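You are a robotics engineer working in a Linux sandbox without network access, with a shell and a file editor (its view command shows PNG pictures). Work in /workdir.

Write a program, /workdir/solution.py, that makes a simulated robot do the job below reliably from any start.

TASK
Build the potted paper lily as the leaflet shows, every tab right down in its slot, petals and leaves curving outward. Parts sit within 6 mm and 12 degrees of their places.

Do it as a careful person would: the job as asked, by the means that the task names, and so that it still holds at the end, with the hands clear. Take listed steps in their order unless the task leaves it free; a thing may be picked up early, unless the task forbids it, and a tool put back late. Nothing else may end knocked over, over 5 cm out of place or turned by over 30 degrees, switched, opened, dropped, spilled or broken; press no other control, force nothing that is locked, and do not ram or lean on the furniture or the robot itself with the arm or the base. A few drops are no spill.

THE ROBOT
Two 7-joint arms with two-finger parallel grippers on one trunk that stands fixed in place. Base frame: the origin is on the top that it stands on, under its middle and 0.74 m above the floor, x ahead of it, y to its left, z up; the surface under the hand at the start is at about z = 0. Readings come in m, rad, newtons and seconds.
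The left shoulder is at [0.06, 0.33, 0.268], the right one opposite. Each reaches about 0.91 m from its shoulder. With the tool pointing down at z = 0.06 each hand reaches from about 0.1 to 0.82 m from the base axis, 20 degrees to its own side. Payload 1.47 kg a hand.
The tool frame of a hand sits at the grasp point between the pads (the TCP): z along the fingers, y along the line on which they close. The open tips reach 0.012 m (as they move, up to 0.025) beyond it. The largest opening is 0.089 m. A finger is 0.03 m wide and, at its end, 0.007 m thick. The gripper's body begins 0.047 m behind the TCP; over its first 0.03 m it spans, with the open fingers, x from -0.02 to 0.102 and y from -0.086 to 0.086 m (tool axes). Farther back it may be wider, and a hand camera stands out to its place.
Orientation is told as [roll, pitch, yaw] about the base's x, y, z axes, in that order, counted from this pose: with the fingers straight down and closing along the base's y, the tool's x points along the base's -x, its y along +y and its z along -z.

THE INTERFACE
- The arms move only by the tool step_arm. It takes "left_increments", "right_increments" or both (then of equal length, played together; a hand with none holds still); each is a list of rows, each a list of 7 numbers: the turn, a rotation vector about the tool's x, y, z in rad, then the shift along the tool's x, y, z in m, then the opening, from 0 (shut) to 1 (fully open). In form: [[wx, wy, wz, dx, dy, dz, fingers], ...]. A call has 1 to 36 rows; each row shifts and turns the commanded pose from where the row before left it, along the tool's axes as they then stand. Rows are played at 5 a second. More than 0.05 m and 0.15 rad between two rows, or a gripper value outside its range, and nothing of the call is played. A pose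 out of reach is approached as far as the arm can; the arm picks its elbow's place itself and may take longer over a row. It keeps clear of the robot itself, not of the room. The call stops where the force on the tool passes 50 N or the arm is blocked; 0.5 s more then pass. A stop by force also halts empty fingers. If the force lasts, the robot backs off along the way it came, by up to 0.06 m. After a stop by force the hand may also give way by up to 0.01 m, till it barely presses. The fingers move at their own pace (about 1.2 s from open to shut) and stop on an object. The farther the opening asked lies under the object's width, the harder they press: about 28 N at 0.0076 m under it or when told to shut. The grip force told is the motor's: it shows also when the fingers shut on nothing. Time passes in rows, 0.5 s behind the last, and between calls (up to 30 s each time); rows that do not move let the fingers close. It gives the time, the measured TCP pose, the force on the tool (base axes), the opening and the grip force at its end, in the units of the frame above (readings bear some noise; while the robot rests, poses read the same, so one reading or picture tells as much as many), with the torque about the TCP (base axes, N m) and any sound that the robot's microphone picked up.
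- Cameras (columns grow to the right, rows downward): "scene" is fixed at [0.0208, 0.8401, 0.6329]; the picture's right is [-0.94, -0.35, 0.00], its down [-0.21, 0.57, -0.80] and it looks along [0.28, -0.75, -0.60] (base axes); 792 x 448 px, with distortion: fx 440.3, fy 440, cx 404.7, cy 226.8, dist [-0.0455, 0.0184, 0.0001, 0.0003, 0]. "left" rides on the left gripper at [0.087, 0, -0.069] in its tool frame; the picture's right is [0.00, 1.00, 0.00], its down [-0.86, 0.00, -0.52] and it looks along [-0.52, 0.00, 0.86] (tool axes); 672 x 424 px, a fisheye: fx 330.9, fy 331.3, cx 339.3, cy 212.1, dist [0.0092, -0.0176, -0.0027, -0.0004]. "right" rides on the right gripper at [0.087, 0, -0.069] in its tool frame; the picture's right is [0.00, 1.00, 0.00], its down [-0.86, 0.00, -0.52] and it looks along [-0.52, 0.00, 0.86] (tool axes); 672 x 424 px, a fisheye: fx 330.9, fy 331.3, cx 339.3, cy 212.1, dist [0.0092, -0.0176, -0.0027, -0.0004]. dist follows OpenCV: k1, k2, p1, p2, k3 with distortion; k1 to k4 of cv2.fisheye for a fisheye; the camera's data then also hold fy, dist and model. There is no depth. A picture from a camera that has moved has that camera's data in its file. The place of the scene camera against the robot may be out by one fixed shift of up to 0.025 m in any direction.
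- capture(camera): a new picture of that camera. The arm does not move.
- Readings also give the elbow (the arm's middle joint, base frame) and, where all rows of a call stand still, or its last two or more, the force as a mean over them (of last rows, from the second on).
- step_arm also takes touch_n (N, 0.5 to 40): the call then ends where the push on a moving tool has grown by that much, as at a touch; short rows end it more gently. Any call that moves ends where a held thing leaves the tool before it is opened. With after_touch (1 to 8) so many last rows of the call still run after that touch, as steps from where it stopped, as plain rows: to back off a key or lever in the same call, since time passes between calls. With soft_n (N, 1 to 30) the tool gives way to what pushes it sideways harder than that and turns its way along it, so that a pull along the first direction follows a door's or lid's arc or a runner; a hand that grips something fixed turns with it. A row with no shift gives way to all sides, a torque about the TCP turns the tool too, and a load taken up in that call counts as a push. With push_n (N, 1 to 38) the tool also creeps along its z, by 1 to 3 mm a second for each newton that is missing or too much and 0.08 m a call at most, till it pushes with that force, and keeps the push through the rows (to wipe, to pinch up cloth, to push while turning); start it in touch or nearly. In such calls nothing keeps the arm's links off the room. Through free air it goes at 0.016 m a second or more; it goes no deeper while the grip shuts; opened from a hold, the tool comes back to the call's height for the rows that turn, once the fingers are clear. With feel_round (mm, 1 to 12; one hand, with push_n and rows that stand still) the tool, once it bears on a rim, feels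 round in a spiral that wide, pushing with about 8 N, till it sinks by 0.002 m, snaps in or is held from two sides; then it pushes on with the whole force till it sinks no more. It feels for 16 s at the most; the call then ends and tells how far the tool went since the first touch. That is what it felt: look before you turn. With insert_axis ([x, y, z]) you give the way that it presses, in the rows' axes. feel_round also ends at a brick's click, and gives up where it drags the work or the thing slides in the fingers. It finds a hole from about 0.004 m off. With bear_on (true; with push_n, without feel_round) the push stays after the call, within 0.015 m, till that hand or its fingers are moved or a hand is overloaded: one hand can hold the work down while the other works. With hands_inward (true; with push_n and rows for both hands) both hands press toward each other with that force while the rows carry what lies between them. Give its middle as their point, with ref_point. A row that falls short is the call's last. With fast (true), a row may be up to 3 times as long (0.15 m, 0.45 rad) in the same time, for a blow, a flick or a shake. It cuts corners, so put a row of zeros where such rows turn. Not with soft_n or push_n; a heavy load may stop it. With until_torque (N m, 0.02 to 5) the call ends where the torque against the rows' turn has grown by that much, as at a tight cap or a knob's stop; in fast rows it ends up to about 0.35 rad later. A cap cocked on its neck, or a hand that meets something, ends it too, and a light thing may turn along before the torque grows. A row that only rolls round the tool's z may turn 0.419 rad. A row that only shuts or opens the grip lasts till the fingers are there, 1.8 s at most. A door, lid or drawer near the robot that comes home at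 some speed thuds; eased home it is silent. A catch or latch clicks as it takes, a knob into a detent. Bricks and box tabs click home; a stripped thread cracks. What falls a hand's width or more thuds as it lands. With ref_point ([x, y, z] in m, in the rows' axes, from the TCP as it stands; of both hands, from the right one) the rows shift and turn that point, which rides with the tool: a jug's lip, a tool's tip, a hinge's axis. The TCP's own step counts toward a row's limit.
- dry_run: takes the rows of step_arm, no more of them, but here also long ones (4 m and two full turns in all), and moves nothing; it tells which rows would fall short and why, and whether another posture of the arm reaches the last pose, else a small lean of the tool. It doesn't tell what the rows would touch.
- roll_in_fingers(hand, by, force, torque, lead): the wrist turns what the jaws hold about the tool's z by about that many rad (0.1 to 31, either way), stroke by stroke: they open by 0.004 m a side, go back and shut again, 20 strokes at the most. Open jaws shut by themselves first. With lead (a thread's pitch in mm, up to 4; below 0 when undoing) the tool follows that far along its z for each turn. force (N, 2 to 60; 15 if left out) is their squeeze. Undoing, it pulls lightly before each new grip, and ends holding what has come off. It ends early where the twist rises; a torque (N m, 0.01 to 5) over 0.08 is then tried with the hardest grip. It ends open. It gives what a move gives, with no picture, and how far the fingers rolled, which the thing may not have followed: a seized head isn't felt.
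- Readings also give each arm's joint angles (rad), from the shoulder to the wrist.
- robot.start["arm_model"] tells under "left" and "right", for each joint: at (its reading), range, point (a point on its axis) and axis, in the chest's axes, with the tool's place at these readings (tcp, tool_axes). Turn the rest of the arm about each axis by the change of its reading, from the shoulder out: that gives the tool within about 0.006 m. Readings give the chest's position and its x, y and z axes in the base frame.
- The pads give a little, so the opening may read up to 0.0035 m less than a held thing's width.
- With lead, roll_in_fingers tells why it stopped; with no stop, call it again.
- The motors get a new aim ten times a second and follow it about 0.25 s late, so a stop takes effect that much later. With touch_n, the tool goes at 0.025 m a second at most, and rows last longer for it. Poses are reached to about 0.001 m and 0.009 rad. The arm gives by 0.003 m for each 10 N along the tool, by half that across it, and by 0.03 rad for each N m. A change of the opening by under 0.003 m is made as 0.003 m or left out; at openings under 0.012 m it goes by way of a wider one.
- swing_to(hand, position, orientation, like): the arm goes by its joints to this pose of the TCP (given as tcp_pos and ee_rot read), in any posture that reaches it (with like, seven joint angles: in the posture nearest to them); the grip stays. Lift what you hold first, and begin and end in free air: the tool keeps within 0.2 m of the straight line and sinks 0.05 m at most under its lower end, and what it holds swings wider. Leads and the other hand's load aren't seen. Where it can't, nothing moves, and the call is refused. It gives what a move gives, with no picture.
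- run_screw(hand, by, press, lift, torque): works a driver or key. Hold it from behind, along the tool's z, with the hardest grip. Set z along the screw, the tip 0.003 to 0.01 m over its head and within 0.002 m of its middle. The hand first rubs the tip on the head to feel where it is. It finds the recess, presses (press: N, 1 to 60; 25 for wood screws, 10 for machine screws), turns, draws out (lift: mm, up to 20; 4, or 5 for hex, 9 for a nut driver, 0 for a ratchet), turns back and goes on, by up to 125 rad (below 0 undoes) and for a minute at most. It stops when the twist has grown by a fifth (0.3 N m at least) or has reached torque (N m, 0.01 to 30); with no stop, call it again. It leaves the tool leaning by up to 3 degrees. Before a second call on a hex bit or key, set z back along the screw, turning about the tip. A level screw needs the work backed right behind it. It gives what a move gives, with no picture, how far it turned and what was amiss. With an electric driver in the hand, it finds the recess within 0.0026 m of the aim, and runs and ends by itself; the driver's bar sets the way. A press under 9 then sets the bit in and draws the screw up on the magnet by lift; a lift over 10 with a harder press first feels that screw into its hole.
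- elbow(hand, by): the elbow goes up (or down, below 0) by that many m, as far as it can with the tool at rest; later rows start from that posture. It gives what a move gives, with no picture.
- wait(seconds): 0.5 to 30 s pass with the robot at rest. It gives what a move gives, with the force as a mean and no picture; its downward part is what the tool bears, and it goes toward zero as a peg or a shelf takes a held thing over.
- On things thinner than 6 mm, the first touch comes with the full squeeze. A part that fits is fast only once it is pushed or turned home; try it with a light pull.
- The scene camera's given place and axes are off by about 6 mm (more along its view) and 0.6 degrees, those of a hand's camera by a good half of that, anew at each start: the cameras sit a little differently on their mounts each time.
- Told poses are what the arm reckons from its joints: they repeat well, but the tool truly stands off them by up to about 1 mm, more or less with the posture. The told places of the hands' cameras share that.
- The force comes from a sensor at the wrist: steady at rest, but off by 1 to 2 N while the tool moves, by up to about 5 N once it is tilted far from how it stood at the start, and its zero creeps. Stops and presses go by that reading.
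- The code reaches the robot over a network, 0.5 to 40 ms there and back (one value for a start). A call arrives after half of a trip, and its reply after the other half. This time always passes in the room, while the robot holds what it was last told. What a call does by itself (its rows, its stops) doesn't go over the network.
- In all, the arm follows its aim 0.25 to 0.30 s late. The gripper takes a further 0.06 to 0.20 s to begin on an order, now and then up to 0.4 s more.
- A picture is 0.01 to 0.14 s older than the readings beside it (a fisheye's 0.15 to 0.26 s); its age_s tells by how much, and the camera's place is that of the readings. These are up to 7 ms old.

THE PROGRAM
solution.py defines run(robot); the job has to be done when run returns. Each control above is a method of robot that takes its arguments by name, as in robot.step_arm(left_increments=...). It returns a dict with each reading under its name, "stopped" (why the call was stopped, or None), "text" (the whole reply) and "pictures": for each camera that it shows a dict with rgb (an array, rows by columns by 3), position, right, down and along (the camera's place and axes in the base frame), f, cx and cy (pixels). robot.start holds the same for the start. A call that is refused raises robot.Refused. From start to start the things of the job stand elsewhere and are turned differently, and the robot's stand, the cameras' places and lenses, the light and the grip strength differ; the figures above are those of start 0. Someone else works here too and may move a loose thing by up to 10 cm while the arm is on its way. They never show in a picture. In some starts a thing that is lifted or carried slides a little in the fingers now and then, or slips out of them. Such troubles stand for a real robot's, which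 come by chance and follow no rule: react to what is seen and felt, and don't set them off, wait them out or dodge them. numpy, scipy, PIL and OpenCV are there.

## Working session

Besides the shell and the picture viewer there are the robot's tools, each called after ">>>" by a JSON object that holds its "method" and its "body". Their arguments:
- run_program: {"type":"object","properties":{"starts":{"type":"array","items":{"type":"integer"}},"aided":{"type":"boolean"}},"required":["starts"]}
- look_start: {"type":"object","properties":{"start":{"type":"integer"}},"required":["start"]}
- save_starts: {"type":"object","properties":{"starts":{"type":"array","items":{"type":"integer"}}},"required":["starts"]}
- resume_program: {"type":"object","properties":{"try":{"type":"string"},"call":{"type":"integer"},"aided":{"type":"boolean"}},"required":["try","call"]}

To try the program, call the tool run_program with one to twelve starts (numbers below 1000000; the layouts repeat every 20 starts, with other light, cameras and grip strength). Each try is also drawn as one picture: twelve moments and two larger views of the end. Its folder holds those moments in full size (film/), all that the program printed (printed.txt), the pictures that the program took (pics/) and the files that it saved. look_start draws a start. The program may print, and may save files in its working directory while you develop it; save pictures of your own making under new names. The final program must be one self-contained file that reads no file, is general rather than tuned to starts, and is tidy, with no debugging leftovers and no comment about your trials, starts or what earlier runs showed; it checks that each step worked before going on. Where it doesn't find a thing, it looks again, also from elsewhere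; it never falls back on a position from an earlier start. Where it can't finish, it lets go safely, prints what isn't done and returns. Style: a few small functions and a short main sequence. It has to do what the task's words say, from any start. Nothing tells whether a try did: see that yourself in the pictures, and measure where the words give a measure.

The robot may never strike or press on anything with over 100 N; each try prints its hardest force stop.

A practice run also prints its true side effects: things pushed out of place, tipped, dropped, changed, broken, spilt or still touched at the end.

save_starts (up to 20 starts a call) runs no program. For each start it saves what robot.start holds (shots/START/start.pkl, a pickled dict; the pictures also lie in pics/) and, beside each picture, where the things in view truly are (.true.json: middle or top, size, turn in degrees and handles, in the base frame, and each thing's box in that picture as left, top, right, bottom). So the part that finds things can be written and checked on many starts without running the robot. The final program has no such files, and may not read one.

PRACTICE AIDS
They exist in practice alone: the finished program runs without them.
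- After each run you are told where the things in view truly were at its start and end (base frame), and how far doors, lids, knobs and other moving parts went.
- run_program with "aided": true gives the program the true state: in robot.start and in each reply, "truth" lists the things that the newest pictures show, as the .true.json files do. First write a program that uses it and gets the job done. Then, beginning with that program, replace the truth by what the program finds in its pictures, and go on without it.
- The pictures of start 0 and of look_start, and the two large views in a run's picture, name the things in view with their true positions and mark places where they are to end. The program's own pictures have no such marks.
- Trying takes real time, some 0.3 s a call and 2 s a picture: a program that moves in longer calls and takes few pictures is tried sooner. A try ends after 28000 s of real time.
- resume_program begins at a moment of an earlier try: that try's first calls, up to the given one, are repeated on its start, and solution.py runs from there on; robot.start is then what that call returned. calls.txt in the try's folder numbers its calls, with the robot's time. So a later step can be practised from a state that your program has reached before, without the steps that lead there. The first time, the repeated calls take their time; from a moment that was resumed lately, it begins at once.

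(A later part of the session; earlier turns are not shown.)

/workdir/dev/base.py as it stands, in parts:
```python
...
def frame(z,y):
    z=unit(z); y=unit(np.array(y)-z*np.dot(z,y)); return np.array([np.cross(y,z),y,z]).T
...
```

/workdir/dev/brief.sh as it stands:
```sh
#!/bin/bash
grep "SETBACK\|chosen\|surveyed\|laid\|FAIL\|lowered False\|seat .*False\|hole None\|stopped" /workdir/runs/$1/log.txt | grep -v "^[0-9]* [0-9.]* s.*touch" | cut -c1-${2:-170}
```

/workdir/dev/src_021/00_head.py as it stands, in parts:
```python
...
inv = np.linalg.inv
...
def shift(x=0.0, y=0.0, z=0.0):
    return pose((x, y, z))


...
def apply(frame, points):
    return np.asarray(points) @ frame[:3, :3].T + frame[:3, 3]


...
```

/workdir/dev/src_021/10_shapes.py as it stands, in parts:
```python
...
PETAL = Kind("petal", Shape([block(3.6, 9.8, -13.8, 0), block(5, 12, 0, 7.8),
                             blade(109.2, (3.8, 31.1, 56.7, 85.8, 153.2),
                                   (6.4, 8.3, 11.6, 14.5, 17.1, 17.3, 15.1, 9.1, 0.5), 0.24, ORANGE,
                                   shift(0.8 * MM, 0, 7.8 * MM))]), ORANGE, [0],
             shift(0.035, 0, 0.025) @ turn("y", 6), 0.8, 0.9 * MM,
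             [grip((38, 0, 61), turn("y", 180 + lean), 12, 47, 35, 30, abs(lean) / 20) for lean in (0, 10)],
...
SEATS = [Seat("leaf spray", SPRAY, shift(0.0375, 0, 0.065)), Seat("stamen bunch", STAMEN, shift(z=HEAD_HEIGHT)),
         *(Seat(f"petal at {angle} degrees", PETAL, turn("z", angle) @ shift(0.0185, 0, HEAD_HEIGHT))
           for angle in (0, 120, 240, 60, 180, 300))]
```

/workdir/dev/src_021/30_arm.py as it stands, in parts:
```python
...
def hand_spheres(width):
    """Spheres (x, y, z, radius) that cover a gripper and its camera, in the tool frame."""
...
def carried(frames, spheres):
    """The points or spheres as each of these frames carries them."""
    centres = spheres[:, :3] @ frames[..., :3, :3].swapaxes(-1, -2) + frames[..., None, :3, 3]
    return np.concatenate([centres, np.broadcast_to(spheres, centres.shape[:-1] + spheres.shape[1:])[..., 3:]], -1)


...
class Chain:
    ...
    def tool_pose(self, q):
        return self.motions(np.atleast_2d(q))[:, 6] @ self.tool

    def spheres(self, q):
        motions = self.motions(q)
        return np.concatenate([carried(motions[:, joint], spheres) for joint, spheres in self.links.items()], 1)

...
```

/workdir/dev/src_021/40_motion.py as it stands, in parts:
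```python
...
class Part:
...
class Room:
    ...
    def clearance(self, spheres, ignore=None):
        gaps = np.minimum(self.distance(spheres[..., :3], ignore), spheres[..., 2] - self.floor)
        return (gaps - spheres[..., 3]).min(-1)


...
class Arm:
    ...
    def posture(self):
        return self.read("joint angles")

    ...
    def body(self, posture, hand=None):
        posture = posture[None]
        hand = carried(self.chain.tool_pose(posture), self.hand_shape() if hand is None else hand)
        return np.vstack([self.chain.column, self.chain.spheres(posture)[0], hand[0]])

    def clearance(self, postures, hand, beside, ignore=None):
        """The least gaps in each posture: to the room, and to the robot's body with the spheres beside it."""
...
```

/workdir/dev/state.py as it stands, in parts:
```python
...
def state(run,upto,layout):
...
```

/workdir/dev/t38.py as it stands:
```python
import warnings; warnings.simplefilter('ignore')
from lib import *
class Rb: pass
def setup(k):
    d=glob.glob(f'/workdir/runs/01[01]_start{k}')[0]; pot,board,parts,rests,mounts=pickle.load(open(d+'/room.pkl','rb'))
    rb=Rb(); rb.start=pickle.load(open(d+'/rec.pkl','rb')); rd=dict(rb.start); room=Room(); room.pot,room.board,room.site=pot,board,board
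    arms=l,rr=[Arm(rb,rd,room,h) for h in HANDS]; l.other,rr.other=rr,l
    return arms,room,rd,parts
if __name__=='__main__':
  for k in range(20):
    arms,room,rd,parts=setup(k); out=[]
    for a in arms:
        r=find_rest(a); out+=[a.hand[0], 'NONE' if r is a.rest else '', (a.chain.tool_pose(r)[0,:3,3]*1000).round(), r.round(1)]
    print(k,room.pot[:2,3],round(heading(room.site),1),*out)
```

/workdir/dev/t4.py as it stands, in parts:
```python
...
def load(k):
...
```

```bash
cd /workdir; for s in 340 361 384 426 493 535; do echo == $s; dev/brief.sh 021_start$s 150 | grep -v "^[0-9]"; done; grep -l CONTACT runs/021*/printed.txt
```

```text
== 340
surveyed 8 st[470 183  20] le[ 410 -103   50] pe[ 134 -215   15] pe[ 185 -102   17] pe[ 290 -155   66] pe[290 305  66] pe[243 487  14] pe[165 152  14]
chosen leaf spray [ 0.41  -0.103  0.05 ] set right pick right final
chosen stamen bunch [0.47  0.183 0.02 ] set right pick right final
chosen petal at 0 degrees [0.165 0.152 0.014] set right pick right others
!! SETBACK the petal has to be laid where it can be taken better
!! SETBACK the right arm stopped in row 9 (right hand): the held thing left the tool; the commanded pose is now the measured one
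   laid petal [ 0.444 -0.155  0.057]
surveyed 8 pe[ 134 -215   15] pe[ 185 -102   17] pe[ 290 -155   66] pe[290 305  66] pe[243 487  14] pe[ 424 -163   23]
chosen petal at 0 degrees [ 0.134 -0.215  0.015] set right pick left passing
!! SETBACK the left arm stopped (left hand): the held thing left the tool; the commanded pose is now the measured one
surveyed 8 pe[ 185 -102   17] pe[ 290 -155   66] pe[290 305  66] pe[243 487  14] pe[ 424 -163   23] pe[ 288 -192   30]
chosen petal at 0 degrees [0.29  0.305 0.066] set right pick right final
chosen petal at 120 degrees [ 0.29  -0.155  0.066] set left pick left final
   lowered False [ 1.7  0.9 12.1]
chosen petal at 240 degrees [ 0.424 -0.163  0.023] set right pick left passing
chosen petal at 60 degrees [ 0.288 -0.192  0.03 ] set right pick left passing
!! SETBACK the right hand cannot get at the petal
   laid petal [ 0.358 -0.172  0.032]
surveyed 8 pe[ 185 -102   17] pe[243 487  14] pe[ 368 -173   22]
chosen petal at 60 degrees [0.243 0.487 0.014] set right pick left passing
chosen petal at 180 degrees [ 0.185 -0.102  0.017] set left pick right passing
chosen petal at 300 degrees [ 0.368 -0.173  0.022] set left pick right passing
== 361
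surveyed 8 st[500 -49  21] le[ 411 -303   50] pe[ 291 -284   65] pe[291  34  67] pe[ 291 -354   64] pe[ 156 -448   13] pe[290 109  62] pe[290 174  65]
chosen leaf spray [ 0.411 -0.303  0.05 ] set right pick right final
chosen stamen bunch [ 0.5   -0.049  0.021] set right pick right final
   lowered False [-0.1 -0.3 16.1]
chosen petal at 0 degrees [0.291 0.034 0.067] set right pick right final
chosen petal at 120 degrees [ 0.156 -0.448  0.013] set left pick right passing
!! SETBACK the right hand missed the petal
surveyed 8 pe[ 291 -284   65] pe[ 291 -354   64] pe[ 157 -446   15] pe[290 109  62] pe[290 174  65]
chosen petal at 120 degrees [ 0.157 -0.446  0.015] set left pick right passing
!! SETBACK the left hand cannot get at the petal
   laid petal [0.169 0.01  0.034]
surveyed 8 pe[ 291 -284   65] pe[ 291 -354   64] pe[290 109  62] pe[290 174  65] pe[171  -3  19]
chosen petal at 120 degrees [0.29  0.109 0.062] set left pick left final
chosen petal at 240 degrees [ 0.171 -0.003  0.019] set right pick left passing
chosen petal at 60 degrees [0.29  0.174 0.065] set right pick right final
chosen petal at 180 degrees [ 0.291 -0.284  0.065] set left pick left final
!! SETBACK the left hand cannot get at the petal
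surveyed 8 pe[ 291 -284   65] pe[ 291 -354   64]
chosen petal at 180 degrees [ 0.291 -0.354  0.064] set right pick right final
chosen petal at 300 degrees [ 0.291 -0.284  0.065] set left pick right others
!! SETBACK the petal has to be laid where it can be taken better
   laid petal [0.176 0.048 0.034]
surveyed 8 pe[177  43  14]
chosen petal at 300 degrees [0.177 0.043 0.014] set left pick right passing
!! SETBACK the right arm stopped (right hand): the held thing left the tool; the commanded pose is now the measured one
surveyed 8 pe[375 147  25]
chosen petal at 300 degrees [0.375 0.147 0.025] set left pick right passing
!! SETBACK the left arm stopped (left hand): the held thing left the tool; the commanded pose is now the measured one
surveyed 8 pe[474 250  18]
chosen petal at 300 degrees [0.474 0.25  0.018] set left pick left others
!! SETBACK the petal has to be laid where it can be taken better
   laid petal [0.174 0.091 0.035]
surveyed 8 pe[183 102  14]
chosen petal at 300 degrees [0.183 0.102 0.014] set right pick left passing
!! SETBACK the left arm stopped (left hand): the held thing left the tool; the commanded pose is now the measured one
surveyed 8 pe[138  47  13]
chosen petal at 300 degrees [0.138 0.047 0.013] set left pick right passing
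== 384
surveyed 8 st[373  42  21] le[ 360 -253   50] pe[ 270 -466   17] pe[ 134 -243   17] pe[240  85  66] pe[240 156  66] pe[ 241 -305   66] pe[ 77 184  13]
chosen leaf spray [ 0.36  -0.253  0.05 ] set right pick right final
chosen stamen bunch [0.373 0.042 0.021] set left pick left final
chosen petal at 0 degrees [0.24  0.085 0.066] set right pick right final
chosen petal at 120 degrees [ 0.27  -0.466  0.017] set left pick right passing
   lowered False [ 1.6  0.2 13. ]
chosen petal at 240 degrees [ 0.134 -0.243  0.017] set left pick right others
!! SETBACK the right hand cannot get at the petal
surveyed 8 pe[ 134 -243   17] pe[240 156  66] pe[ 241 -305   66] pe[ 77 184  13]
chosen petal at 240 degrees [0.077 0.184 0.013] set left pick right others
!! SETBACK the petal has to be laid where it can be taken better
   laid petal [0.401 0.01  0.034]
surveyed 8 pe[ 134 -243   17] pe[240 156  66] pe[ 241 -305   66] pe[411 -11  19]
chosen petal at 240 degrees [ 0.134 -0.243  0.017] set left pick left others
!! SETBACK the petal has to be laid where it can be taken better
   laid petal [0.14  0.127 0.033]
surveyed 8 pe[240 156  66] pe[ 241 -305   66] pe[411 -11  19] pe[143 117  15]
chosen petal at 240 degrees [ 0.241 -0.305  0.066] set left pick left final
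chosen petal at 60 degrees [0.143 0.117 0.015] set right pick left passing
!! SETBACK the right arm stopped (right hand): the held thing left the tool; the commanded pose is now the measured one
surveyed 8 pe[240 156  66] pe[411 -11  19] pe[ 264 -742   12]
chosen petal at 60 degrees [0.24  0.156 0.066] set right pick right final
chosen petal at 180 degrees [ 0.411 -0.011  0.019] set left pick right passing
chosen petal at 300 degrees [ 0.264 -0.742  0.012] set left pick right passing
== 426
surveyed 8 st[476 121  21] le[ 410 -102   50] pe[ 291 -156   66] pe[290 305  66] pe[176 -87  17] pe[227 466  14] pe[ 174 -198   16] pe[144 114  15]
chosen leaf spray [ 0.41  -0.102  0.05 ] set right pick right final
chosen stamen bunch [0.476 0.121 0.021] set left pick left final
!! SETBACK the left arm went astray
chosen petal at 0 degrees [ 0.176 -0.087  0.017] set right pick left passing
!! SETBACK the right hand cannot get at the petal
   laid petal [ 0.139 -0.102  0.028]
surveyed 8 pe[ 291 -156   66] pe[290 305  66] pe[227 466  14] pe[ 174 -198   16] pe[144 114  15] pe[ 131 -102   12]
chosen petal at 0 degrees [0.227 0.466 0.014] set right pick left passing
   lowered False [-0.4 -1.7 10. ]
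chosen petal at 120 degrees [0.144 0.114 0.015] set left pick right passing
chosen petal at 240 degrees [ 0.174 -0.198  0.016] set right pick left passing
!! SETBACK the right hand cannot get at the petal
   laid petal [ 0.134 -0.211  0.03 ]
surveyed 8 pe[ 291 -156   66] pe[290 305  66] pe[ 131 -102   12] pe[ 127 -226   12]
chosen petal at 240 degrees [ 0.127 -0.226  0.012] set left pick right passing
!! SETBACK the right hand missed the petal
surveyed 8 pe[ 291 -156   66] pe[290 305  66] pe[ 131 -102   12] pe[ 128 -226   14]
chosen petal at 240 degrees [0.29  0.305 0.066] set right pick right final
chosen petal at 60 degrees [ 0.131 -0.102  0.012] set right pick left passing
chosen petal at 180 degrees [ 0.291 -0.156  0.066] set left pick left final
chosen petal at 300 degrees [ 0.128 -0.226  0.014] set left pick right passing
!! SETBACK the right hand missed the petal
surveyed 8 pe[ 128 -226   13]
chosen petal at 300 degrees [ 0.128 -0.226  0.013] set left pick right others
!! SETBACK the right hand missed the petal
surveyed 8 pe[ 128 -226   12]
chosen petal at 300 degrees [ 0.128 -0.226  0.012] set left pick left others
!! SETBACK the petal has to be laid where it can be taken better
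   laid petal [ 0.36  -0.124  0.035]
surveyed 8 pe[ 353 -121   23]
chosen petal at 300 degrees [ 0.353 -0.121  0.023] set right pick left passing
== 493
surveyed 8 st[482  54  20] le[ 410 -103   51] pe[290 -85  66] pe[ 186 -289   17] pe[291 305  65] pe[211 197  21] pe[159 -82  14] pe[226 480  11]
chosen leaf spray [ 0.41  -0.103  0.051] set right pick right final
chosen stamen bunch [0.482 0.054 0.02 ] set right pick right final
chosen petal at 0 degrees [ 0.29  -0.085  0.066] set right pick right final
   lowered False [-0.1 -1.8 12. ]
chosen petal at 120 degrees [0.211 0.197 0.021] set right pick left passing
!! SETBACK the right hand cannot get at the petal
   laid petal [ 0.439 -0.159  0.036]
surveyed 8 pe[ 186 -289   17] pe[291 305  65] pe[159 -82  14] pe[226 480  11] pe[ 447 -162   23]
chosen petal at 120 degrees [ 0.186 -0.289  0.017] set left pick left others
!! SETBACK the petal has to be laid where it can be taken better
   laid petal [ 0.199 -0.07   0.033]
surveyed 8 pe[291 305  65] pe[159 -82  14] pe[226 480  11] pe[ 447 -162   23] pe[187 -73  13]
chosen petal at 120 degrees [ 0.187 -0.073  0.013] set right pick left passing
   lowered False [ 1.2  0.8 11.4]
chosen petal at 240 degrees [ 0.447 -0.162  0.023] set left pick right passing
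chosen petal at 60 degrees [0.291 0.305 0.065] set right pick right final
chosen petal at 180 degrees [ 0.159 -0.082  0.014] set left pick right passing
chosen petal at 300 degrees [0.226 0.48  0.011] set right pick left passing
!! SETBACK the left arm cannot get there
   laid petal [ 0.168 -0.057  0.039]
surveyed 8 pe[172 -54  13]
chosen petal at 300 degrees [ 0.172 -0.054  0.013] set left pick right passing
== 535
surveyed 8 st[409  58  21] le[ 360 -252   51] pe[240  85  64] pe[ 240 -237   66] pe[241 155  66] pe[  60 -472   16] pe[241 225  66] pe[ 124 -151   15]
chosen leaf spray [ 0.36  -0.252  0.051] set right pick right final
chosen stamen bunch [0.409 0.058 0.021] set left pick left final
chosen petal at 0 degrees [ 0.124 -0.151  0.015] set right pick left passing
chosen petal at 120 degrees [0.24  0.085 0.064] set left pick left final
chosen petal at 240 degrees [ 0.06  -0.472  0.016] set left pick right others
!! SETBACK the petal has to be laid where it can be taken better
!! SETBACK the right arm stopped (right hand): the held thing left the tool; the commanded pose is now the measured one
   laid petal [0.433 0.005 0.04 ]
surveyed 8 pe[ 240 -237   66] pe[241 155  66] pe[241 225  66] pe[ 356 -354   24]
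chosen petal at 240 degrees [ 0.356 -0.354  0.024] set left pick right passing
chosen petal at 60 degrees [ 0.24  -0.237  0.066] set right pick right final
!! SETBACK the right arm stopped in row 3 (right hand): the force on the tool changed by as much as was asked; the commanded pose now lies on the row'
!! SETBACK the right hand missed the petal
surveyed 8 pe[ 240 -236   67] pe[241 155  66] pe[241 225  66]
chosen petal at 60 degrees [0.241 0.155 0.066] set right pick right final
chosen petal at 180 degrees [ 0.24  -0.236  0.067] set left pick left final
!! SETBACK the left arm stopped in row 4 (left hand): the force on the tool changed by as much as was asked; the commanded pose now lies on the row's 
!! SETBACK the left hand missed the petal
surveyed 8 pe[ 241 -235   65] pe[241 225  66]
chosen petal at 180 degrees [0.241 0.225 0.066] set left pick left final
chosen petal at 300 degrees [ 0.241 -0.235  0.065] set right pick right final
!! SETBACK the right arm stopped in row 3 (right hand): the force on the tool changed by as much as was asked; the commanded pose now lies on the row'
!! SETBACK the right hand missed the petal
surveyed 8 pe[ 240 -236   66]
chosen petal at 300 degrees [ 0.24  -0.236  0.066] set left pick left final
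!! SETBACK the left hand cannot get at the petal
surveyed 8 pe[ 241 -235   66]
chosen petal at 300 degrees [ 0.241 -0.235  0.066] set right pick right others
!! SETBACK the petal has to be laid where it can be taken better
   laid petal [0.29  0.135 0.032]
surveyed 8 pe[285 141  25]
chosen petal at 300 degrees [0.285 0.141 0.025] set right pick left passing
```

```bash
cd /workdir; cat dev/t48.py; cat dev/t23.py; cd dev; OMP_NUM_THREADS=1 python3 t48.py '/workdir/runs/021_*' | tail -30;  OMP_NUM_THREADS=1 python3 t23.py '/workdir/runs/021_*' | tail -40
```

```text
from lib import *
import re
for d in sorted(sum((glob.glob('../runs/'+p) for p in sys.argv[1:]),[])):
    if not os.path.exists(d+'/rec.pkl'): continue
    f=open(d+'/rec.pkl','rb'); st=pickle.load(f); n=0; cnt=0; hard=0
    while True:
        try: c=pickle.load(f); r=pickle.load(f)
        except Exception: break
        n+=1
        if isinstance(r,dict):
            m=re.search(r'hardest press.*?(\d+) N',r['text']); hard=int(m.group(1)) if m else hard
            for line in r['text'].split('\n'):
                if re.search('leant|on the other|on its own|touch(es|ed) ',line) and cnt<3:
                    cnt+=1; h='left' if 'left' in line[:12] else 'right'
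                    print(d[8:],n,line[:130],r.get(h+'_elbow'),np.round(r.get(h+'_joint angles',0),2))
    if hard: print('   ',d[8:],'hardest',hard)
import pickle,glob,os,sys,numpy as np
np.set_printoptions(precision=3,suppress=True,linewidth=220)
def recs(path):
    f=open(path+'/rec.pkl','rb'); out=[]
    while True:
        try: out.append(pickle.load(f))
        except EOFError: break
    return out[0], list(zip(out[1::2],out[2::2]))
for d in sorted(sum((glob.glob('../runs/'+p) for p in sys.argv[1:]),[])):
    if not os.path.exists(d+'/rec.pkl'): continue
    s,R=recs(d)
    if 'truth' not in s: continue
    known=[(t['name'],np.array(t['centre'])) for t in s['truth']]; rd=dict(s); pots=[]
    for i,((name,kw),r) in enumerate(R):
        if isinstance(r,str): continue
        rd.update(r)
        if name!='capture': continue
        for t in r.get('truth',[]):
            c=np.array(t['centre'])
            if 'pot' in t['name']: pots.append(np.r_[c[:2]*1000,t['yaw']])
            if min([np.linalg.norm(c-k) for n,k in known if n==t['name']]+[9])>.008:
                near=min(np.linalg.norm(c-rd[h+'_tcp_pos']) if rd[h+'_grasp_force']>2 else 9 for h in ('left','right'))
                if near>.1 and c[2]<.07: print(d[8:],i+1,rd['clock'],t['name'],c,t.get('tilt'))
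                known.append((t['name'],c))
    if pots and np.ptp(pots,axis=0).max()>1.1: print(d,'POT',np.ptp(pots,axis=0))
```

```bash
cd /workdir/dev; OMP_NUM_THREADS=1  python3 t23.py '021_*' | tail -40; cd ..; grep -n -B16 -A4 "stopped in row [34] .*force on the tool" runs/021_start535/log.txt | grep -v "^[0-9]*.!! SETBACK the .* arm stopped" | cut -c1-220 | head -90
```

```text
021_start340 182 285.0 lily petal [ 0.415 -0.18   0.017] 77
021_start340 233 368.2 lily petal [ 0.297 -0.192  0.047] 171
021_start340 481 762.5 lily petal [ 0.37  -0.173  0.041] 145
021_start361 287 485.0 lily petal [ 0.166 -0.021  0.014] 85
021_start361 565 947.3 lily petal [0.158 0.038 0.008] 77
021_start361 616 1026.8 lily petal [0.359 0.138 0.017] 77
021_start361 696 1160.6 lily petal [0.471 0.233 0.007] 73
021_start361 764 1279.2 lily petal [0.168 0.091 0.008] 77
021_start361 800 1336.8 lily petal [0.139 0.046 0.032] 145
021_start384 344 579.0 lily petal [ 0.416 -0.029  0.015] 73
021_start384 410 702.5 lily petal [0.138 0.115 0.035] 140
021_start384 520 879.1 lily petal [ 0.264 -0.741  0.032] 145
021_start405 407 614.8 lily petal [0.482 0.313 0.041] 145
021_start426 201 333.8 lily petal [ 0.15  -0.097  0.008] 77
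021_start426 438 687.4 lily petal [ 0.122 -0.244  0.008] 77
021_start426 776 1198.1 lily petal [ 0.342 -0.137  0.017] 77
021_start448 281 458.4 lily petal [ 0.457 -0.223  0.017] 77
021_start493 259 430.6 lily petal [ 0.461 -0.177  0.017] 77
021_start493 304 512.2 lily petal [ 0.186 -0.067  0.031] 134
021_start493 345 587.8 lily petal [ 0.181 -0.079  0.008] 77
021_start493 641 1041.3 lily petal [ 0.174 -0.053  0.032] 145
021_start514 292 450.9 lily petal [0.171 0.159 0.012] 81
021_start514 475 739.4 lily petal [0.36  0.164 0.017] 77
021_start535 331 531.6 lily petal [ 0.356 -0.351  0.041] 145
021_start535 682 1056.9 lily petal [0.3   0.129 0.017] 77
021_start579 478 743.1 lily petal [0.148 0.056 0.008] 77
418-416 capture left
419-   refit 36 check_seat petal [0.95 0.96] truth [1.5 0.1 0.4 0.6] moved [-0.7 -0.6  0.7] [-0.8  0.1  0.1] 
420-   seat petal at 240 degrees [-0.4 -1.2  0.3] [-0.5  0.1 -0. ] True
421-chosen petal at 60 degrees [ 0.24  -0.237  0.066] set right pick right final
422-417 664.2 swing l [443.  300.8 310.7] q [-0.02 -0.37  0.    2.19  0.18  1.28  1.18] F [0.0, -0.4, 0.2] w 0.0471 0.0 dq 0.005  
423-418 666.5 swing l [241.3 619.2 379.4] q [-0.69 -0.46 -0.24  2.03 -0.1   1.56  0.67] F [-0.3, -0.4, 0.0] w 0.0471 0.1 dq 0.009  
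424-419 667.9 step_ r [ 240.2 -619.9  379.6] q [-0.37 -0.52 -0.46  2.02 -0.22  1.58 -2.35] F [-0.2, -0.09, 0.18] w 0.0467 0.2   
425-420 669.4 swing r [ 345.1 -429.1  259.1] q [ 0.3  -0.59 -0.53  2.39 -0.24  1.4  -2.42] F [0.4, 0.2, 0.0] w 0.0467 0.2 dq 0.008  
426-421 671.0 swing r [ 268.5 -235.9  147.4] q [ 0.95 -0.66 -0.59  2.75 -0.25  1.21 -2.52] F [0.1, -0.3, -0.1] w 0.0467 0.1 dq 0.011  
427-423 capture right
428-424 673.2 step_ r [ 272.1 -265.6  160. ] q [ 0.88 -0.73 -0.61  2.74 -0.3   1.28 -2.58] F [0.3, 0.3, -0.5] w 0.0467 0.0   
429-426 capture right
430-427 675.6 step_ r [ 269.1 -235.8  148. ] q [ 0.94 -0.66 -0.58  2.75 -0.24  1.2  -2.52] F [0.1, -0.2, -0.4] w 0.0467 0.1   
431-   refit 38 close_in petal [0.98 0.95] truth [-1.1 -1.1  1.5  0.2] moved [-0.2  0.5  1.1] [-0.1 -0.2 -0. ] 
432-428 676.6 step_ r [ 266.6 -235.7  139.9] q [ 0.94 -0.65 -0.59  2.77 -0.25  1.18 -2.52] F [0.1, 0.1, -0.1] w 0.0467 0.0   
433-429 677.6 step_ r [ 264.5 -236.8  128.5] q [ 0.93 -0.66 -0.61  2.81 -0.26  1.13 -2.54] F [1.1, -7.5, 7.4] w 0.0467 0.1   
434:430 678.8 step_ r [ 265.2 -237.   126.9] q [ 0.92 -0.67 -0.62  2.82 -0.26  1.11 -2.55] F [0.2, -2.5, 2.3] w 0.0467 0.1  stopped in row 3 (right hand): the force on the tool changed by as much as was asked; the comman
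436-431 679.5 step_ r [ 265.3 -237.1  128.4] q [ 0.92 -0.66 -0.62  2.82 -0.26  1.12 -2.55] F [0.1, -1.3, 0.5] w 0.0467 0.1   
437-432 680.3 step_ r [ 265.3 -237.2  128.4] q [ 0.92 -0.66 -0.62  2.81 -0.26  1.12 -2.55] F [0.12, -1.08, 0.39] w 0.0467 0.1   
438-433 682.0 step_ r [ 273.  -237.8  162.5] q [ 0.93 -0.7  -0.58  2.73 -0.24  1.24 -2.54] F [0.1, -0.1, -0.5] w 0.0467 0.2   
439-!! SETBACK the right hand missed the petal
--
506-501 capture right
507-   refit 43 check_seat petal [0.87 0.94] truth [-1.8 -0.7  0.3 -0.3] moved [ 0.9 -0.6  0.2] [-1.   3.4 -0.8] 
508-   seat petal at 60 degrees [ 0.2 -0.8  0.5] [-0.8  3.6 -0.6] True
509-chosen petal at 180 degrees [ 0.24  -0.236  0.067] set left pick left final
510-502 783.9 swing r [ 242.  -619.2  379.4] q [-0.37 -0.51 -0.46  2.02 -0.22  1.59 -2.35] F [-0.3, -0.2, 0.3] w 0.0471 0.1 dq 0.008  
511-503 784.9 step_ l [239.8 620.2 380.5] q [-0.69 -0.46 -0.24  2.03 -0.1   1.56  0.66] F [-0.23, -0.41, -0.16] w 0.0471 0.1   
512-504 787.7 swing l [524.6 271.6 336.7] q [-0.04 -0.    0.16  1.73 -0.    1.46 -0.57] F [-0.1, -0.4, 0.1] w 0.0471 0.0 dq 0.156  
513-505 789.8 swing l [ 269.8 -211.7  238.6] q [ 0.91  0.46  0.28  1.42  0.09  1.35 -1.8 ] F [-0.4, -0.5, -0.2] w 0.0471 0.0 dq 0.028  
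514-506 790.8 swing l [ 269.  -234.7  148.6] q [ 0.97  0.61  0.22  1.44  0.12  1.2  -2.03] F [0.5, -0.6, -0.2] w 0.0471 0.1 dq 0.029  
515-508 capture left
516-509 793.1 step_ l [ 271.2 -264.7  161.7] q [ 1.    0.71  0.22  1.23  0.09  1.3  -1.99] F [-0.1, -0.6, 0.1] w 0.0471 0.2   
517-511 capture left
518-512 795.3 step_ l [ 268.3 -234.4  149.6] q [ 0.96  0.61  0.23  1.44  0.11  1.2  -2.02] F [-0.3, -0.2, 0.0] w 0.0471 0.1   
519-   refit 45 close_in petal [0.97 0.95] truth [ 0.6  0.7 -0.1  0.4] moved [ 1.7  1.9 -1.4] [1.2 0.2 0.6] 
520-513 796.5 step_ l [ 268.5 -235.   137.8] q [ 0.97  0.63  0.23  1.43  0.1   1.21 -2.01] F [-0.4, -0.5, 0.0] w 0.0471 0.1   
521-514 797.5 step_ l [ 264.7 -237.2  128.6] q [ 0.98  0.65  0.23  1.42  0.09  1.2  -2.  ] F [1.3, -3.3, 5.9] w 0.0475 0.8   
522:515 798.8 step_ l [ 263.9 -238.2  127.4] q [ 0.99  0.67  0.22  1.4   0.08  1.22 -1.99] F [-0.1, -1.5, 0.7] w 0.0471 0.1  stopped in row 4 (left hand): the force on the tool changed by as much as was asked; the comman
524-516 799.6 step_ l [ 264.7 -237.4  128.8] q [ 0.98  0.66  0.23  1.41  0.08  1.21 -1.99] F [-0.1, -1.1, 0.7] w 0.0471 0.1   
525-517 800.3 step_ l [ 264.7 -237.5  128.8] q [ 0.98  0.66  0.23  1.41  0.08  1.21 -1.99] F [-0.1, -1.3, 0.58] w 0.0471 0.0   
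526-518 802.1 step_ l [ 273.3 -238.8  162.1] q [ 0.97  0.65  0.23  1.34  0.08  1.3  -1.99] F [-0.2, -0.5, -0.2] w 0.0471 0.1   
527-!! SETBACK the left hand missed the petal
--
594-586 capture left
595-   refit 50 check_seat petal [0.94 0.9 ] truth [ 1.5 -1.1  0.5  0.5] moved [ 0.4 -0.8  1.1] [-1.1  4.  -0.9] 
596-   seat petal at 180 degrees [ 0.7 -1.6  1.2] [-1.3  4.3 -0.9] True
597-chosen petal at 300 degrees [ 0.241 -0.235  0.065] set right pick right final
598-587 903.7 swing l [443.9 296.9 309.9] q [-0.03 -0.41 -0.03  2.25  0.27  1.21  0.07] F [-0.3, -0.1, 0.1] w 0.0471 0.0 dq 0.013  
599-588 906.0 swing l [241.2 619.4 380.1] q [-0.68 -0.46 -0.24  2.03 -0.11  1.56  0.67] F [-0.4, -0.1, -0.3] w 0.0471 0.2 dq 0.015  
600-589 907.6 step_ r [ 240.  -619.7  380.1] q [-0.37 -0.51 -0.46  2.02 -0.22  1.59 -2.35] F [-0.34, -0.6, 0.64] w 0.0471 0.0   
601-590 909.2 swing r [ 345.3 -432.1  259.5] q [ 0.31 -0.6  -0.55  2.39 -0.24  1.4  -2.44] F [-0.4, -0.6, 0.7] w 0.0471 0.1 dq 0.003  
602-591 910.7 swing r [ 270.4 -234.7  147.4] q [ 0.98 -0.67 -0.63  2.75 -0.26  1.2  -2.52] F [0.2, -0.4, 0.5] w 0.0471 0.1 dq 0.011  
603-593 capture right
604-594 912.9 step_ r [ 273.6 -266.2  159.4] q [ 0.91 -0.74 -0.64  2.74 -0.31  1.28 -2.58] F [0.1, -0.2, 0.5] w 0.0471 0.0   
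605-596 capture right
606-597 915.2 step_ r [ 270.4 -235.1  147.6] q [ 0.98 -0.67 -0.62  2.75 -0.26  1.2  -2.52] F [0.1, -0.6, 0.4] w 0.0471 0.0   
607-   refit 52 close_in petal [0.97 0.95] truth [-1.  -0.8  0.9  0.7] moved [-1.8 -1.7  1.1] [-0.9  0.3 -0.4] 
608-598 916.2 step_ r [ 267.3 -235.7  139.1] q [ 0.98 -0.65 -0.63  2.76 -0.26  1.18 -2.52] F [0.0, -0.4, 0.5] w 0.0471 0.0   
609-599 917.1 step_ r [ 265.3 -236.4  127.6] q [ 0.97 -0.65 -0.65  2.8  -0.27  1.13 -2.53] F [0.4, -6.0, 7.0] w 0.0471 0.0   
610:600 918.3 step_ r [ 264.5 -236.7  126.1] q [ 0.97 -0.65 -0.65  2.8  -0.27  1.13 -2.53] F [0.0, -0.5, 0.3] w 0.0471 0.1  stopped in row 3 (right hand): the force on the tool changed by as much as was asked; the comman
612-601 919.0 step_ r [ 263.7 -235.6  127.8] q [ 0.97 -0.64 -0.63  2.8  -0.27  1.14 -2.52] F [0.2, -0.5, 0.5] w 0.0471 0.0   
613-602 919.8 step_ r [ 263.8 -235.6  127.8] q [ 0.97 -0.64 -0.64  2.8  -0.27  1.14 -2.52] F [0.14, -0.45, 0.51] w 0.0471 0.1   
614-603 921.5 step_ r [ 272.7 -235.2  161.2] q [ 0.98 -0.67 -0.6   2.71 -0.25  1.25 -2.52] F [0.0, -0.3, 0.4] w 0.0471 0.1   
615-!! SETBACK the right hand missed the petal
```

```bash
cd /workdir/dev; cat state.py; cat lib.py; cat rec.py | head -40
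```

```text
from t38 import *
from cases import cases
def state(run,upto,layout):
    f=open(f'/workdir/runs/{run}/rec.pkl','rb'); st=pickle.load(f); rd=dict(st); hist=[]
    for n in range(upto):
        c=pickle.load(f); r=pickle.load(f)
        if isinstance(r,dict): rd.update(r); hist.append((c,r))
    pot,board,parts,rests,mounts=pickle.load(open(glob.glob(f'/workdir/runs/01[01]_start{layout}')[0]+'/room.pkl','rb'))
    rb=Rb(); rb.start=st; room=Room(); room.pot,room.board,room.site=pot,board,board
    arms=l,rr=[Arm(rb,rd,room,h) for h in HANDS]; l.other,rr.other=rr,l
    for a in arms: a.rest=find_rest(a)
    room.floor=0
    return arms,room,hist
import sys,glob,pickle,os,json,time; sys.path.insert(0,'/workdir/dev')
for f in sorted(glob.glob('/workdir/src/*.py')): exec(compile(open(f).read(),f,'exec'))
np.set_printoptions(precision=3,suppress=True,linewidth=170)
def sheet(T,cols,out):
    T=list(T)
    while len(T)%cols: T.append(0*T[0])
    cv2.imwrite(out,np.vstack([np.hstack(T[i:i+cols]) for i in range(0,len(T),cols)]))
def tile(view,shape,frame,size=320,gam=.7,marks=()):
    p=view.outline(shape,frame)[1]
    if len(p)<2: return np.zeros((size,size,3),np.uint8)
    q=np.vstack([p]+[np.atleast_2d(m) for m in marks])
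    m=(q.min(0)+q.max(0))/2; z=size/((q.max(0)-q.min(0)).max()+20); A=np.array([[z,0,size/2-z*m[0]],[0,z,size/2-z*m[1]]])
    im=cv2.warpAffine((255*(view.image[:,:,::-1]/255.)**gam).astype(np.uint8),A,(size,size),flags=cv2.INTER_CUBIC)
    for u in p*z+A[:,2]: cv2.circle(im,tuple(np.round(u).astype(int)),1,(255,255,0),-1)
    for m in marks:
        for u in np.atleast_2d(m)*z+A[:,2]: cv2.circle(im,tuple(np.round(u).astype(int)),1,(255,0,255),-1)
    return im
CAL0=np.load('/workdir/dev/cal0.npy')
def old(f):
    d=pickle.load(open('/workdir/runs/'+f+'.pkl','rb')); h,p=list(d['pictures'].items())[0]
    v=View(p,twist(CAL0[:6] if h=='left' else CAL0[6:12])); v.d=d; return v
def fit_model(make,x,sig,items,poses,reaches,hold=None,free_shift=2.5):
    x0=x.copy(); P0=np.array(poses); dp=np.zeros((len(poses),6)); sh=np.zeros((len(items),2)); bias=np.zeros(1)
    for reach in reaches:
        S=make(x); obs=[]; tree=None
        for n,(v,k) in enumerate(items):
            pts,spots,nrm,col=v.outline(S,P0[k]@twist(dp[k])); d,ok=v.edges(spots+sh[n],nrm,col,reach+.5)
            dist,idx=cKDTree(S.vertices).query(pts,2); w=dist[:,::-1]/dist.sum(1,keepdims=True); rest=pts-(S.vertices[idx]*w[...,None]).sum(1)
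            obs.append((idx[ok],w[ok],rest[ok],nrm[ok],(spots+sh[n]+nrm*d[:,None])[ok]))
        def res(y):
            V=make(y[:len(x)],True); D=y[len(x):len(x)+dp.size].reshape(-1,6); H=y[len(x)+dp.size:-1].reshape(-1,2); out=[]
            for n,((v,k),(idx,w,rest,nrm,q)) in enumerate(zip(items,obs)):
                out.append(((v.project(apply(P0[k]@twist(D[k]),(V[idx]*w[...,None]).sum(1)+rest))+H[n]-q)*nrm).sum(1)+0*y[-1])
            return np.concatenate(out+[y[-1:]*100,np.tile((y[:len(x)]-x0)/sig*.3,3),np.tile(H.ravel()/free_shift*1,8),np.tile((D*(hold if hold is not None else 1e-3)).ravel(),30)])
        s=least_squares(res,np.r_[x,dp.ravel(),sh.ravel(),bias],x_scale='jac',loss="soft_l1",f_scale=max(.5,reach/4),max_nfev=12)
        x=s.x[:len(x)]; dp=s.x[len(x):len(x)+dp.size].reshape(-1,6); sh=s.x[len(x)+dp.size:-1].reshape(-1,2); bias=s.x[-1:]
    n=sum(len(o[0]) for o in obs); print('points',n,'median',np.median(np.abs(s.fun[:n])),'bias',bias,'shifts',sh.ravel().round(1))
    return x,[P0[k]@twist(dp[k]) for k in range(len(P0))],sh
def maker(f):
    def make(x,quick=False): return np.vstack([m[0] for m in f(x)]) if quick else Shape(f(x))
    return make
from lib import *
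def records(path):
    f=open(path+'/rec.pkl','rb'); out=[]
    while True:
        try: out.append(pickle.load(f))
        except EOFError: break
    for x in out:
        if isinstance(x,dict):
            for p in (x.get('pictures') or {}).values(): p['rgb']=cv2.imdecode(p['rgb'],1)
    return out[0], list(zip(out[1::2],out[2::2]))
```

```bash
cd /workdir/dev; cat > t55.py <<'P'
from state import *
arms,room,hist=state('021_start535',428,15)
l,r=arms
C=[]; f=open('/workdir/runs/021_start535/refits.pkl','rb')
while True:
    try: C.append(pickle.load(f))
    except EOFError: break
c=[c for c in C if c['n']<=428][-1]; room.pot=c['pot']
for t in c['truth']: print(t['name'],t['centre'],t.get('yaw'),t.get('tilt'))
seated=[Part(s.kind,room.pot@s.frame,s) for s in SEATS[:5]]
petal=Part(PETAL,c['prior']); room.parts=seated+[petal]
g=PETAL.final[1]
for z in np.arange(-.055,.001,.0025):
    sp=carried(petal.frame@g.frame@shift(z=z),hand_spheres(g.wide))
    out=[]
    for p in seated[:3]:
        d=p.kind.shape.tree.query(apply(inv(p.frame),sp[:,:3]))[0]-sp[:,3]; out+=[round(d.min()*1000,1),hand_spheres(g.wide)[d.argmin()]*1000]
    print(round(z*1000,1),(petal.frame@g.frame@shift(z=z))[:3,3]*1000,out[0],out[4],out[5])
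P
OMP_NUM_THREADS=1 python3 t55.py
```

```text
leaf spray [0.265, -0.153, 0.076] -90.0 4
stamen bunch [0.265, -0.075, 0.157] -150.0 0
lily petal [0.316, -0.046, 0.145] 30.0 4
lily petal [0.25, 0.155, 0.048] 0.0 4
lily petal [0.25, 0.225, 0.048] 0.0 4
lily petal [0.25, -0.235, 0.048] 0.0 4
lily petal [0.265, -0.131, 0.147] -90.0 0
lily petal [0.216, -0.047, 0.147] 150.0 0
lily pot [0.265, -0.075, 0.065] -90.0 0
lily project board [0.31, -0.075, 0.012] -90.0 0
lily leaflet [0.576, -0.065, 0.133] -89.0 0
-55.0 [ 269.244 -236.233  148.234] 32.6 5.9 [  0.     55.5   -41.946  13.   ]
-52.5 [ 268.624 -236.244  145.811] 30.4 4.7 [  0.     55.5   -41.946  13.   ]
-50.0 [ 268.005 -236.254  143.389] 28.3 3.7 [  0.     55.5   -41.946  13.   ]
-47.5 [ 267.386 -236.264  140.967] 26.2 2.8 [  0.     55.5   -41.946  13.   ]
-45.0 [ 266.767 -236.275  138.545] 24.2 2.1 [  0.     55.5   -41.946  13.   ]
-42.5 [ 266.148 -236.285  136.123] 22.2 1.7 [  0.     55.5   -41.946  13.   ]
-40.0 [ 265.529 -236.296  133.701] 20.1 1.2 [  0.     55.5   -41.946  13.   ]
-37.5 [ 264.91  -236.306  131.279] 18.2 1.0 [  0.     55.5   -41.946  13.   ]
-35.0 [ 264.291 -236.317  128.857] 16.5 1.2 [  0.     55.5   -41.946  13.   ]
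-32.5 [ 263.671 -236.327  126.435] 14.7 1.9 [  0.     55.5   -41.946  13.   ]
-30.0 [ 263.052 -236.338  124.013] 13.0 2.7 [  0.     55.5   -41.946  13.   ]
-27.5 [ 262.433 -236.348  121.59 ] 11.6 3.8 [  0.     55.5   -41.946  13.   ]
-25.0 [ 261.814 -236.359  119.168] 10.4 5.2 [  0.     55.5   -41.946  13.   ]
-22.5 [ 261.195 -236.369  116.746] 9.4 5.3 [  0.     50.333 -58.297  13.   ]
-20.0 [ 260.576 -236.38   114.324] 8.8 5.3 [  0.     50.333 -58.297  13.   ]
-17.5 [ 259.957 -236.39   111.902] 8.7 5.6 [  0.     50.333 -58.297  13.   ]
-15.0 [ 259.338 -236.4    109.48 ] 8.9 6.0 [  0.     50.333 -58.297  13.   ]
-12.5 [ 258.718 -236.411  107.058] 8.7 6.8 [  0.     50.333 -58.297  13.   ]
-10.0 [ 258.099 -236.421  104.636] 8.7 7.8 [  0.     50.333 -58.297  13.   ]
-7.5 [ 257.48  -236.432  102.214] 6.9 9.0 [  0.     50.333 -58.297  13.   ]
-5.0 [ 256.861 -236.442   99.792] 5.4 9.8 [  0.     45.167 -74.649  13.   ]
-2.5 [ 256.242 -236.453   97.369] 4.3 9.9 [  0.     45.167 -74.649  13.   ]
0.0 [ 255.623 -236.463   94.947] 3.7 10.1 [  0.     45.167 -74.649  13.   ]
```

```bash
cd /workdir; for s in 340 361 426 493; do echo == $s; grep -n -B14 "SETBACK the .* hand cannot get at" runs/021_start$s/log.txt | grep "refit\|grasped\|SETBACK\|chosen" | cut -c1-200; done; echo; grep -n -B9 "SETBACK the right hand missed" runs/021_start426/log.txt runs/021_start361/log.txt -h | cut -c1-200
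```

```text
== 340
474-   refit 37 close_in petal [0.98 0.94] truth [-0.8  0.2 -0.9  1.2] moved [ 0.4 -2.2  0.1] [ 4.5 -1.3  0.4] 
475:!! SETBACK the right hand cannot get at the petal
== 361
262-   grasped right petal at [ 5.  1. 29.] w 0.006
274-   refit 22 close_in petal [0.97 0.94] truth [ 0.4 -0.6 -0.5 -0.8] moved [2.8 7.  0.3] [ -3.5   2.2 -11.5] 
275:!! SETBACK the left hand cannot get at the petal
476-   refit 39 check_seat petal [0.95 0.95] truth [-0.9  0.8 -0.3  0.3] moved [-0.2 -0.2  1.2] [ 0.   4.2 -0.3] 
478-chosen petal at 180 degrees [ 0.291 -0.284  0.065] set left pick left final
481:!! SETBACK the left hand cannot get at the petal
== 426
171-   grasped left petal at [ 5.  1. 29.] w 0.006
184-   refit 13 close_in petal [0.88 0.8 ] [0.87 0.82] [0.87 0.82] truth [-0.4  1.1 -0.5 -0.7] moved [-0.8 -0.3 -0.3] [ -7.2   0.8 -13.2] 
185:!! SETBACK the right hand cannot get at the petal
425-   refit 37 close_in petal [0.79 0.9 ] [0.78 0.9 ] [0.79 0.9 ] truth [ 0.3  1.6 -0.7  0.5] moved [ 1.7  0.3 -3.5] [ 5.1 -0.6 12.7] 
426:!! SETBACK the right hand cannot get at the petal
== 493
236-   grasped left petal at [ 5.  1. 29.] w 0.0052
247-   refit 19 close_in petal [0.91] truth [-2.1  0.6  0.6 -0.7] moved [-3.1 -0.2  1. ] [4.7 2.4 9.4] 
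248:!! SETBACK the right hand cannot get at the petal

464-461 727.4 step_ r [ 192.9 -238.2   98.3] q [-0.19 -0.11  0.15  2.74 -2.69 -0.8   0.36] F [0.0, 0.2, 0.2] w 0.026 0.1   
465-463 capture right
466-464 729.7 step_ r [ 168.9 -256.4   84.9] q [-0.24 -0.13  0.08  2.84 -2.72 -0.76  0.26] F [-0.3, -0.2, -0.1] w 0.026 0.2   
467-   refit 39 close_in petal [0.76 0.83] [0.76 0.82] [0.74 0.82] truth [ 1.2 -0.2  0.9 -0.9] moved [-0.   0.  -0.8] [-0.6 -1.9  3.9] 
468-465 732.0 step_ r [ 172.2 -253.5   75.4] q [-0.22 -0.01  0.11  2.78 -2.73 -0.74  0.33] F [-0.2, 0.0, -0.1] w 0.026 0.0   
469-466 733.0 step_ r [ 167.3 -249.    61.6] q [-0.22  0.03  0.11  2.8  -2.7  -0.68  0.3 ] F [-0.3, -0.2, -0.1] w 0.026 0.1   
470-467 735.9 step_ r [ 166.8 -248.1   57.8] q [-0.22  0.04  0.11  2.8  -2.7  -0.67  0.29] F [-0.1, 0.0, -0.1] w 0.026 0.0   
471-468 736.6 step_ r [ 166.8 -248.1   57.8] q [-0.22  0.04  0.11  2.8  -2.7  -0.67  0.29] F [-0.19, 0.02, -0.02] w 0.026 0.1   
472-469 738.3 step_ r [ 176.8 -258.5   89.5] q [-0.23 -0.06  0.1   2.76 -2.76 -0.8   0.35] F [-0.3, 0.0, -0.2] w 0.026 0.1   
473:!! SETBACK the right hand missed the petal
--
690-679 1052.8 step_ r [ 199.6 -238.1   95.9] q [ 0.03 -0.02 -0.04  2.68 -2.72 -0.82  0.44] F [-0.2, -0.1, 0.2] w 0.0255 0.1   
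691-681 capture right
692-682 1055.0 step_ r [ 174.6 -255.6   84.5] q [-0.02 -0.05 -0.09  2.77 -2.75 -0.78  0.36] F [0.0, 0.2, 0.0] w 0.0255 0.1   
693-   refit 58 close_in petal [0.81 0.83] [0.81 0.82] [0.82 0.82] truth [ 0.9 -0.1 -0.2 -0.6] moved [ 0.4 -0.3 -0.1] [ 0.3  0.1 -1. ] 
694-683 1057.8 step_ r [ 180.9 -263.8   65.5] q [-0.23  0.31 -0.08  2.63 -2.69 -0.86  0.07] F [-0.1, -0.3, 0.1] w 0.0255 0.0   
695-684 1058.7 step_ r [ 174.2 -256.3   54.2] q [-0.23  0.34 -0.06  2.65 -2.66 -0.82  0.04] F [-0.3, -0.3, 0.0] w 0.0255 0.0   
696-685 1061.8 step_ r [ 173.8 -255.8   52.3] q [-0.23  0.34 -0.06  2.66 -2.65 -0.81  0.04] F [0.0, -0.3, 0.0] w 0.0255 0.2   
697-686 1062.5 step_ r [ 173.8 -255.8   52.3] q [-0.23  0.34 -0.06  2.66 -2.65 -0.81  0.04] F [-0.05, -0.07, -0.07] w 0.0255 0.0   
698-687 1064.2 step_ r [ 188. -272.   80.] q [-0.22  0.27 -0.1   2.61 -2.72 -0.92  0.1 ] F [-0.3, 0.2, 0.1] w 0.0255 0.0   
699:!! SETBACK the right hand missed the petal
--
727-717 1108.7 step_ r [ 212.  -252.3   83.8] q [ 0.1   0.31 -0.34  2.55 -2.6  -0.98  0.07] F [-0.2, 0.0, -0.4] w 0.0255 0.1   
728-719 capture right
729-720 1111.0 step_ r [ 184.9 -268.    73.5] q [ 0.04  0.3  -0.37  2.63 -2.63 -0.93 -0.02] F [0.1, 0.0, 0.1] w 0.0255 0.0   
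730-   refit 60 close_in petal [0.8  0.83] [0.81 0.83] [0.79 0.82] truth [ 0.6 -0.2 -1.2 -1.6] moved [ 0.7 -1.7 -0.5] [-0.9 -0.6  0.5] 
731-721 1113.7 step_ r [ 171.4 -254.1   73.4] q [ 0.19 -0.01 -0.33  2.79 -2.72 -0.74  0.3 ] F [-0.4, 0.2, 0.2] w 0.0255 0.0   
732-722 1114.6 step_ r [ 166.7 -249.5   59.9] q [ 0.19  0.04 -0.32  2.81 -2.67 -0.68  0.24] F [-0.5, -0.3, -0.1] w 0.0255 0.1   
733-723 1117.5 step_ r [ 166.4 -249.6   58.9] q [ 0.18  0.04 -0.32  2.81 -2.67 -0.68  0.23] F [-0.2, -0.1, -0.1] w 0.0255 0.0   
734-724 1118.2 step_ r [ 166.4 -249.6   58.9] q [ 0.18  0.04 -0.32  2.81 -2.67 -0.68  0.23] F [-0.26, -0.2, -0.11] w 0.0255 0.1   
735-725 1120.0 step_ r [ 176.6 -260.7   90.7] q [ 0.18 -0.06 -0.32  2.76 -2.78 -0.8   0.36] F [-0.1, 0.2, -0.3] w 0.0255 0.1   
736:!! SETBACK the right hand missed the petal
--
223-223 365.6 step_ r [ 196.7 -427.9   91.1] q [ 0.83 -0.45 -1.24  2.68  2.65 -0.84  2.34] F [0.4, 0.0, -0.3] w 0.018 0.0   
224-225 capture right
225-226 367.9 step_ r [ 173.1 -406.4   84.3] q [ 0.7  -0.48 -1.07  2.79  2.65 -0.81  2.4 ] F [0.0, -0.1, -0.4] w 0.018 0.0   
226-   refit 18 close_in petal [0.86 0.81] [0.84 0.78] [0.83 0.8 ] truth [ 0.6  2.1  0.7 -1.3] moved [-1.1  2.2 -1. ] [-0.   0.3 -1.6] 
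227-227 370.3 step_ r [ 173.8 -404.3   76.5] q [ 0.78 -0.45 -1.18  2.78  2.67 -0.78  2.36] F [0.5, -0.2, -0.3] w 0.018 0.1   
228-228 371.3 step_ r [ 172.1 -402.8   61.8] q [ 0.85 -0.4  -1.27  2.79  2.67 -0.72  2.35] F [0.5, -0.3, 0.0] w 0.018 0.0   
229-229 374.3 step_ r [ 169.3 -400.4   42.5] q [ 0.99 -0.35 -1.42  2.81  2.66 -0.63  2.35] F [0.2, -0.1, -0.4] w 0.018 0.2   
230-230 375.1 step_ r [ 169.3 -400.4   42.5] q [ 0.99 -0.35 -1.42  2.81  2.66 -0.63  2.35] F [0.25, -0.13, -0.35] w 0.018 0.0   
231-231 376.9 step_ r [ 173.9 -404.    76.9] q [ 0.77 -0.44 -1.17  2.78  2.68 -0.78  2.34] F [0.2, -0.1, -0.4] w 0.018 0.1   
232:!! SETBACK the right hand missed the petal
```

```bash
cd /workdir/dev; cat > t56.py <<'P'
from state import *
for run,n,lay in (('021_start426',467,6),('021_start426',685,6),('021_start426',723,6),('021_start361',229,1)):
    arms,room,hist=state(run,n,lay); l,r=arms
    print(hist[-1][1]['text'][:400].replace('\n',' | '))
    q=r.posture[None]; hand=hand_spheres(r.width)
    links,h=r.chain.spheres(q)[0],carried(r.chain.tool_pose(q),hand)[0]
    def G(a,b): 
        d=cdist(a[:,:3],b[:,:3])-a[:,3:]-b[:,3]; i,j=np.unravel_index(d.argmin(),d.shape); return round(d.min()*1000),int(i),int(j)
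    print(r.clearance(q,hand,l.body(l.posture))*1000,'hand-col',G(h,r.chain.column),'links-col',G(links[8:],r.chain.column),'hand-upper',G(h,links[:8]),'wrist-upper',G(links[16:],links[:8]),'cam-fore',G(h[-7:],links[8:19]),len(h))
P
OMP_NUM_THREADS=1 python3 t56.py
```

```text
clock: 735.9 | left_tcp_pos: [0.2408, 0.6198, 0.3801] | left_ee_rot: [0.003, -0.002, -1.571] | left_wrist_force: [0.3, -0.4, 0.4] | left_torque: [0.05, 0.04, 0.0] | left_width: 0.0179 | left_grasp_force: 0.0 | left_joint angles: [-0.709, -0.457, -0.225, 2.03, -0.096, 1.559, 0.66] | left_elbow: [-0.011, 0.284, 0.553] | right_tcp_pos: [0.1668, -0.2481, 0.0578] | right_ee_rot: [0.016, 0.422, -0.792] | right_wrist_force: [
[[28.537 28.644]] hand-col (29, 70, 4) links-col (74, 13, 8) hand-upper (45, 90, 5) wrist-upper (55, 5, 5) cam-fore (29, 0, 10) 91
clock: 1061.8 | left_tcp_pos: [0.2404, 0.6199, 0.3807] | left_ee_rot: [0.0, -0.002, -1.574] | left_wrist_force: [-0.3, 0.2, 0.1] | left_torque: [-0.04, -0.05, -0.01] | left_width: 0.0465 | left_grasp_force: 0.1 | left_joint angles: [-0.681, -0.459, -0.244, 2.026, -0.106, 1.564, 0.667] | left_elbow: [-0.0128, 0.287, 0.5528] | right_tcp_pos: [0.1738, -0.2558, 0.0523] | right_ee_rot: [0.033, 0.672, -0.78] | right_wrist_fo
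[[22.692 35.868]] hand-col (36, 70, 3) links-col (105, 13, 8) hand-upper (48, 90, 5) wrist-upper (109, 5, 5) cam-fore (28, 0, 9) 91
clock: 1117.5 | left_tcp_pos: [0.2398, 0.6192, 0.3801] | left_ee_rot: [0.003, 0.002, -1.569] | left_wrist_force: [-0.2, 0.2, 0.0] | left_torque: [-0.03, -0.04, -0.01] | left_width: 0.0465 | left_grasp_force: 0.1 | left_joint angles: [-0.688, -0.466, -0.239, 2.035, -0.105, 1.559, 0.67] | left_elbow: [-0.0141, 0.285, 0.553] | right_tcp_pos: [0.1664, -0.2496, 0.0589] | right_ee_rot: [0.024, 0.431, -0.794] | right_wrist_fo
[[29.227 27.321]] hand-col (27, 70, 4) links-col (73, 13, 8) hand-upper (58, 90, 5) wrist-upper (63, 5, 0) cam-fore (29, 0, 10) 91
clock: 374.3 | left_tcp_pos: [0.2398, 0.6209, 0.3797] | left_ee_rot: [0.002, 0.0, -1.573] | left_wrist_force: [0.2, -0.1, 0.2] | left_torque: [0.03, 0.04, 0.01] | left_width: 0.0887 | left_grasp_force: 0.0 | left_joint angles: [-0.656, -0.463, -0.265, 2.03, -0.117, 1.562, 0.675] | left_elbow: [-0.016, 0.289, 0.5528] | right_tcp_pos: [0.1693, -0.4004, 0.0425] | right_ee_rot: [-0.187, 0.012, -2.311] | right_wrist_force: 
[[15.03  31.969]] hand-col (32, 70, 3) links-col (76, 13, 8) hand-upper (53, 84, 0) wrist-upper (52, 5, 0) cam-fore (29, 0, 10) 91
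```

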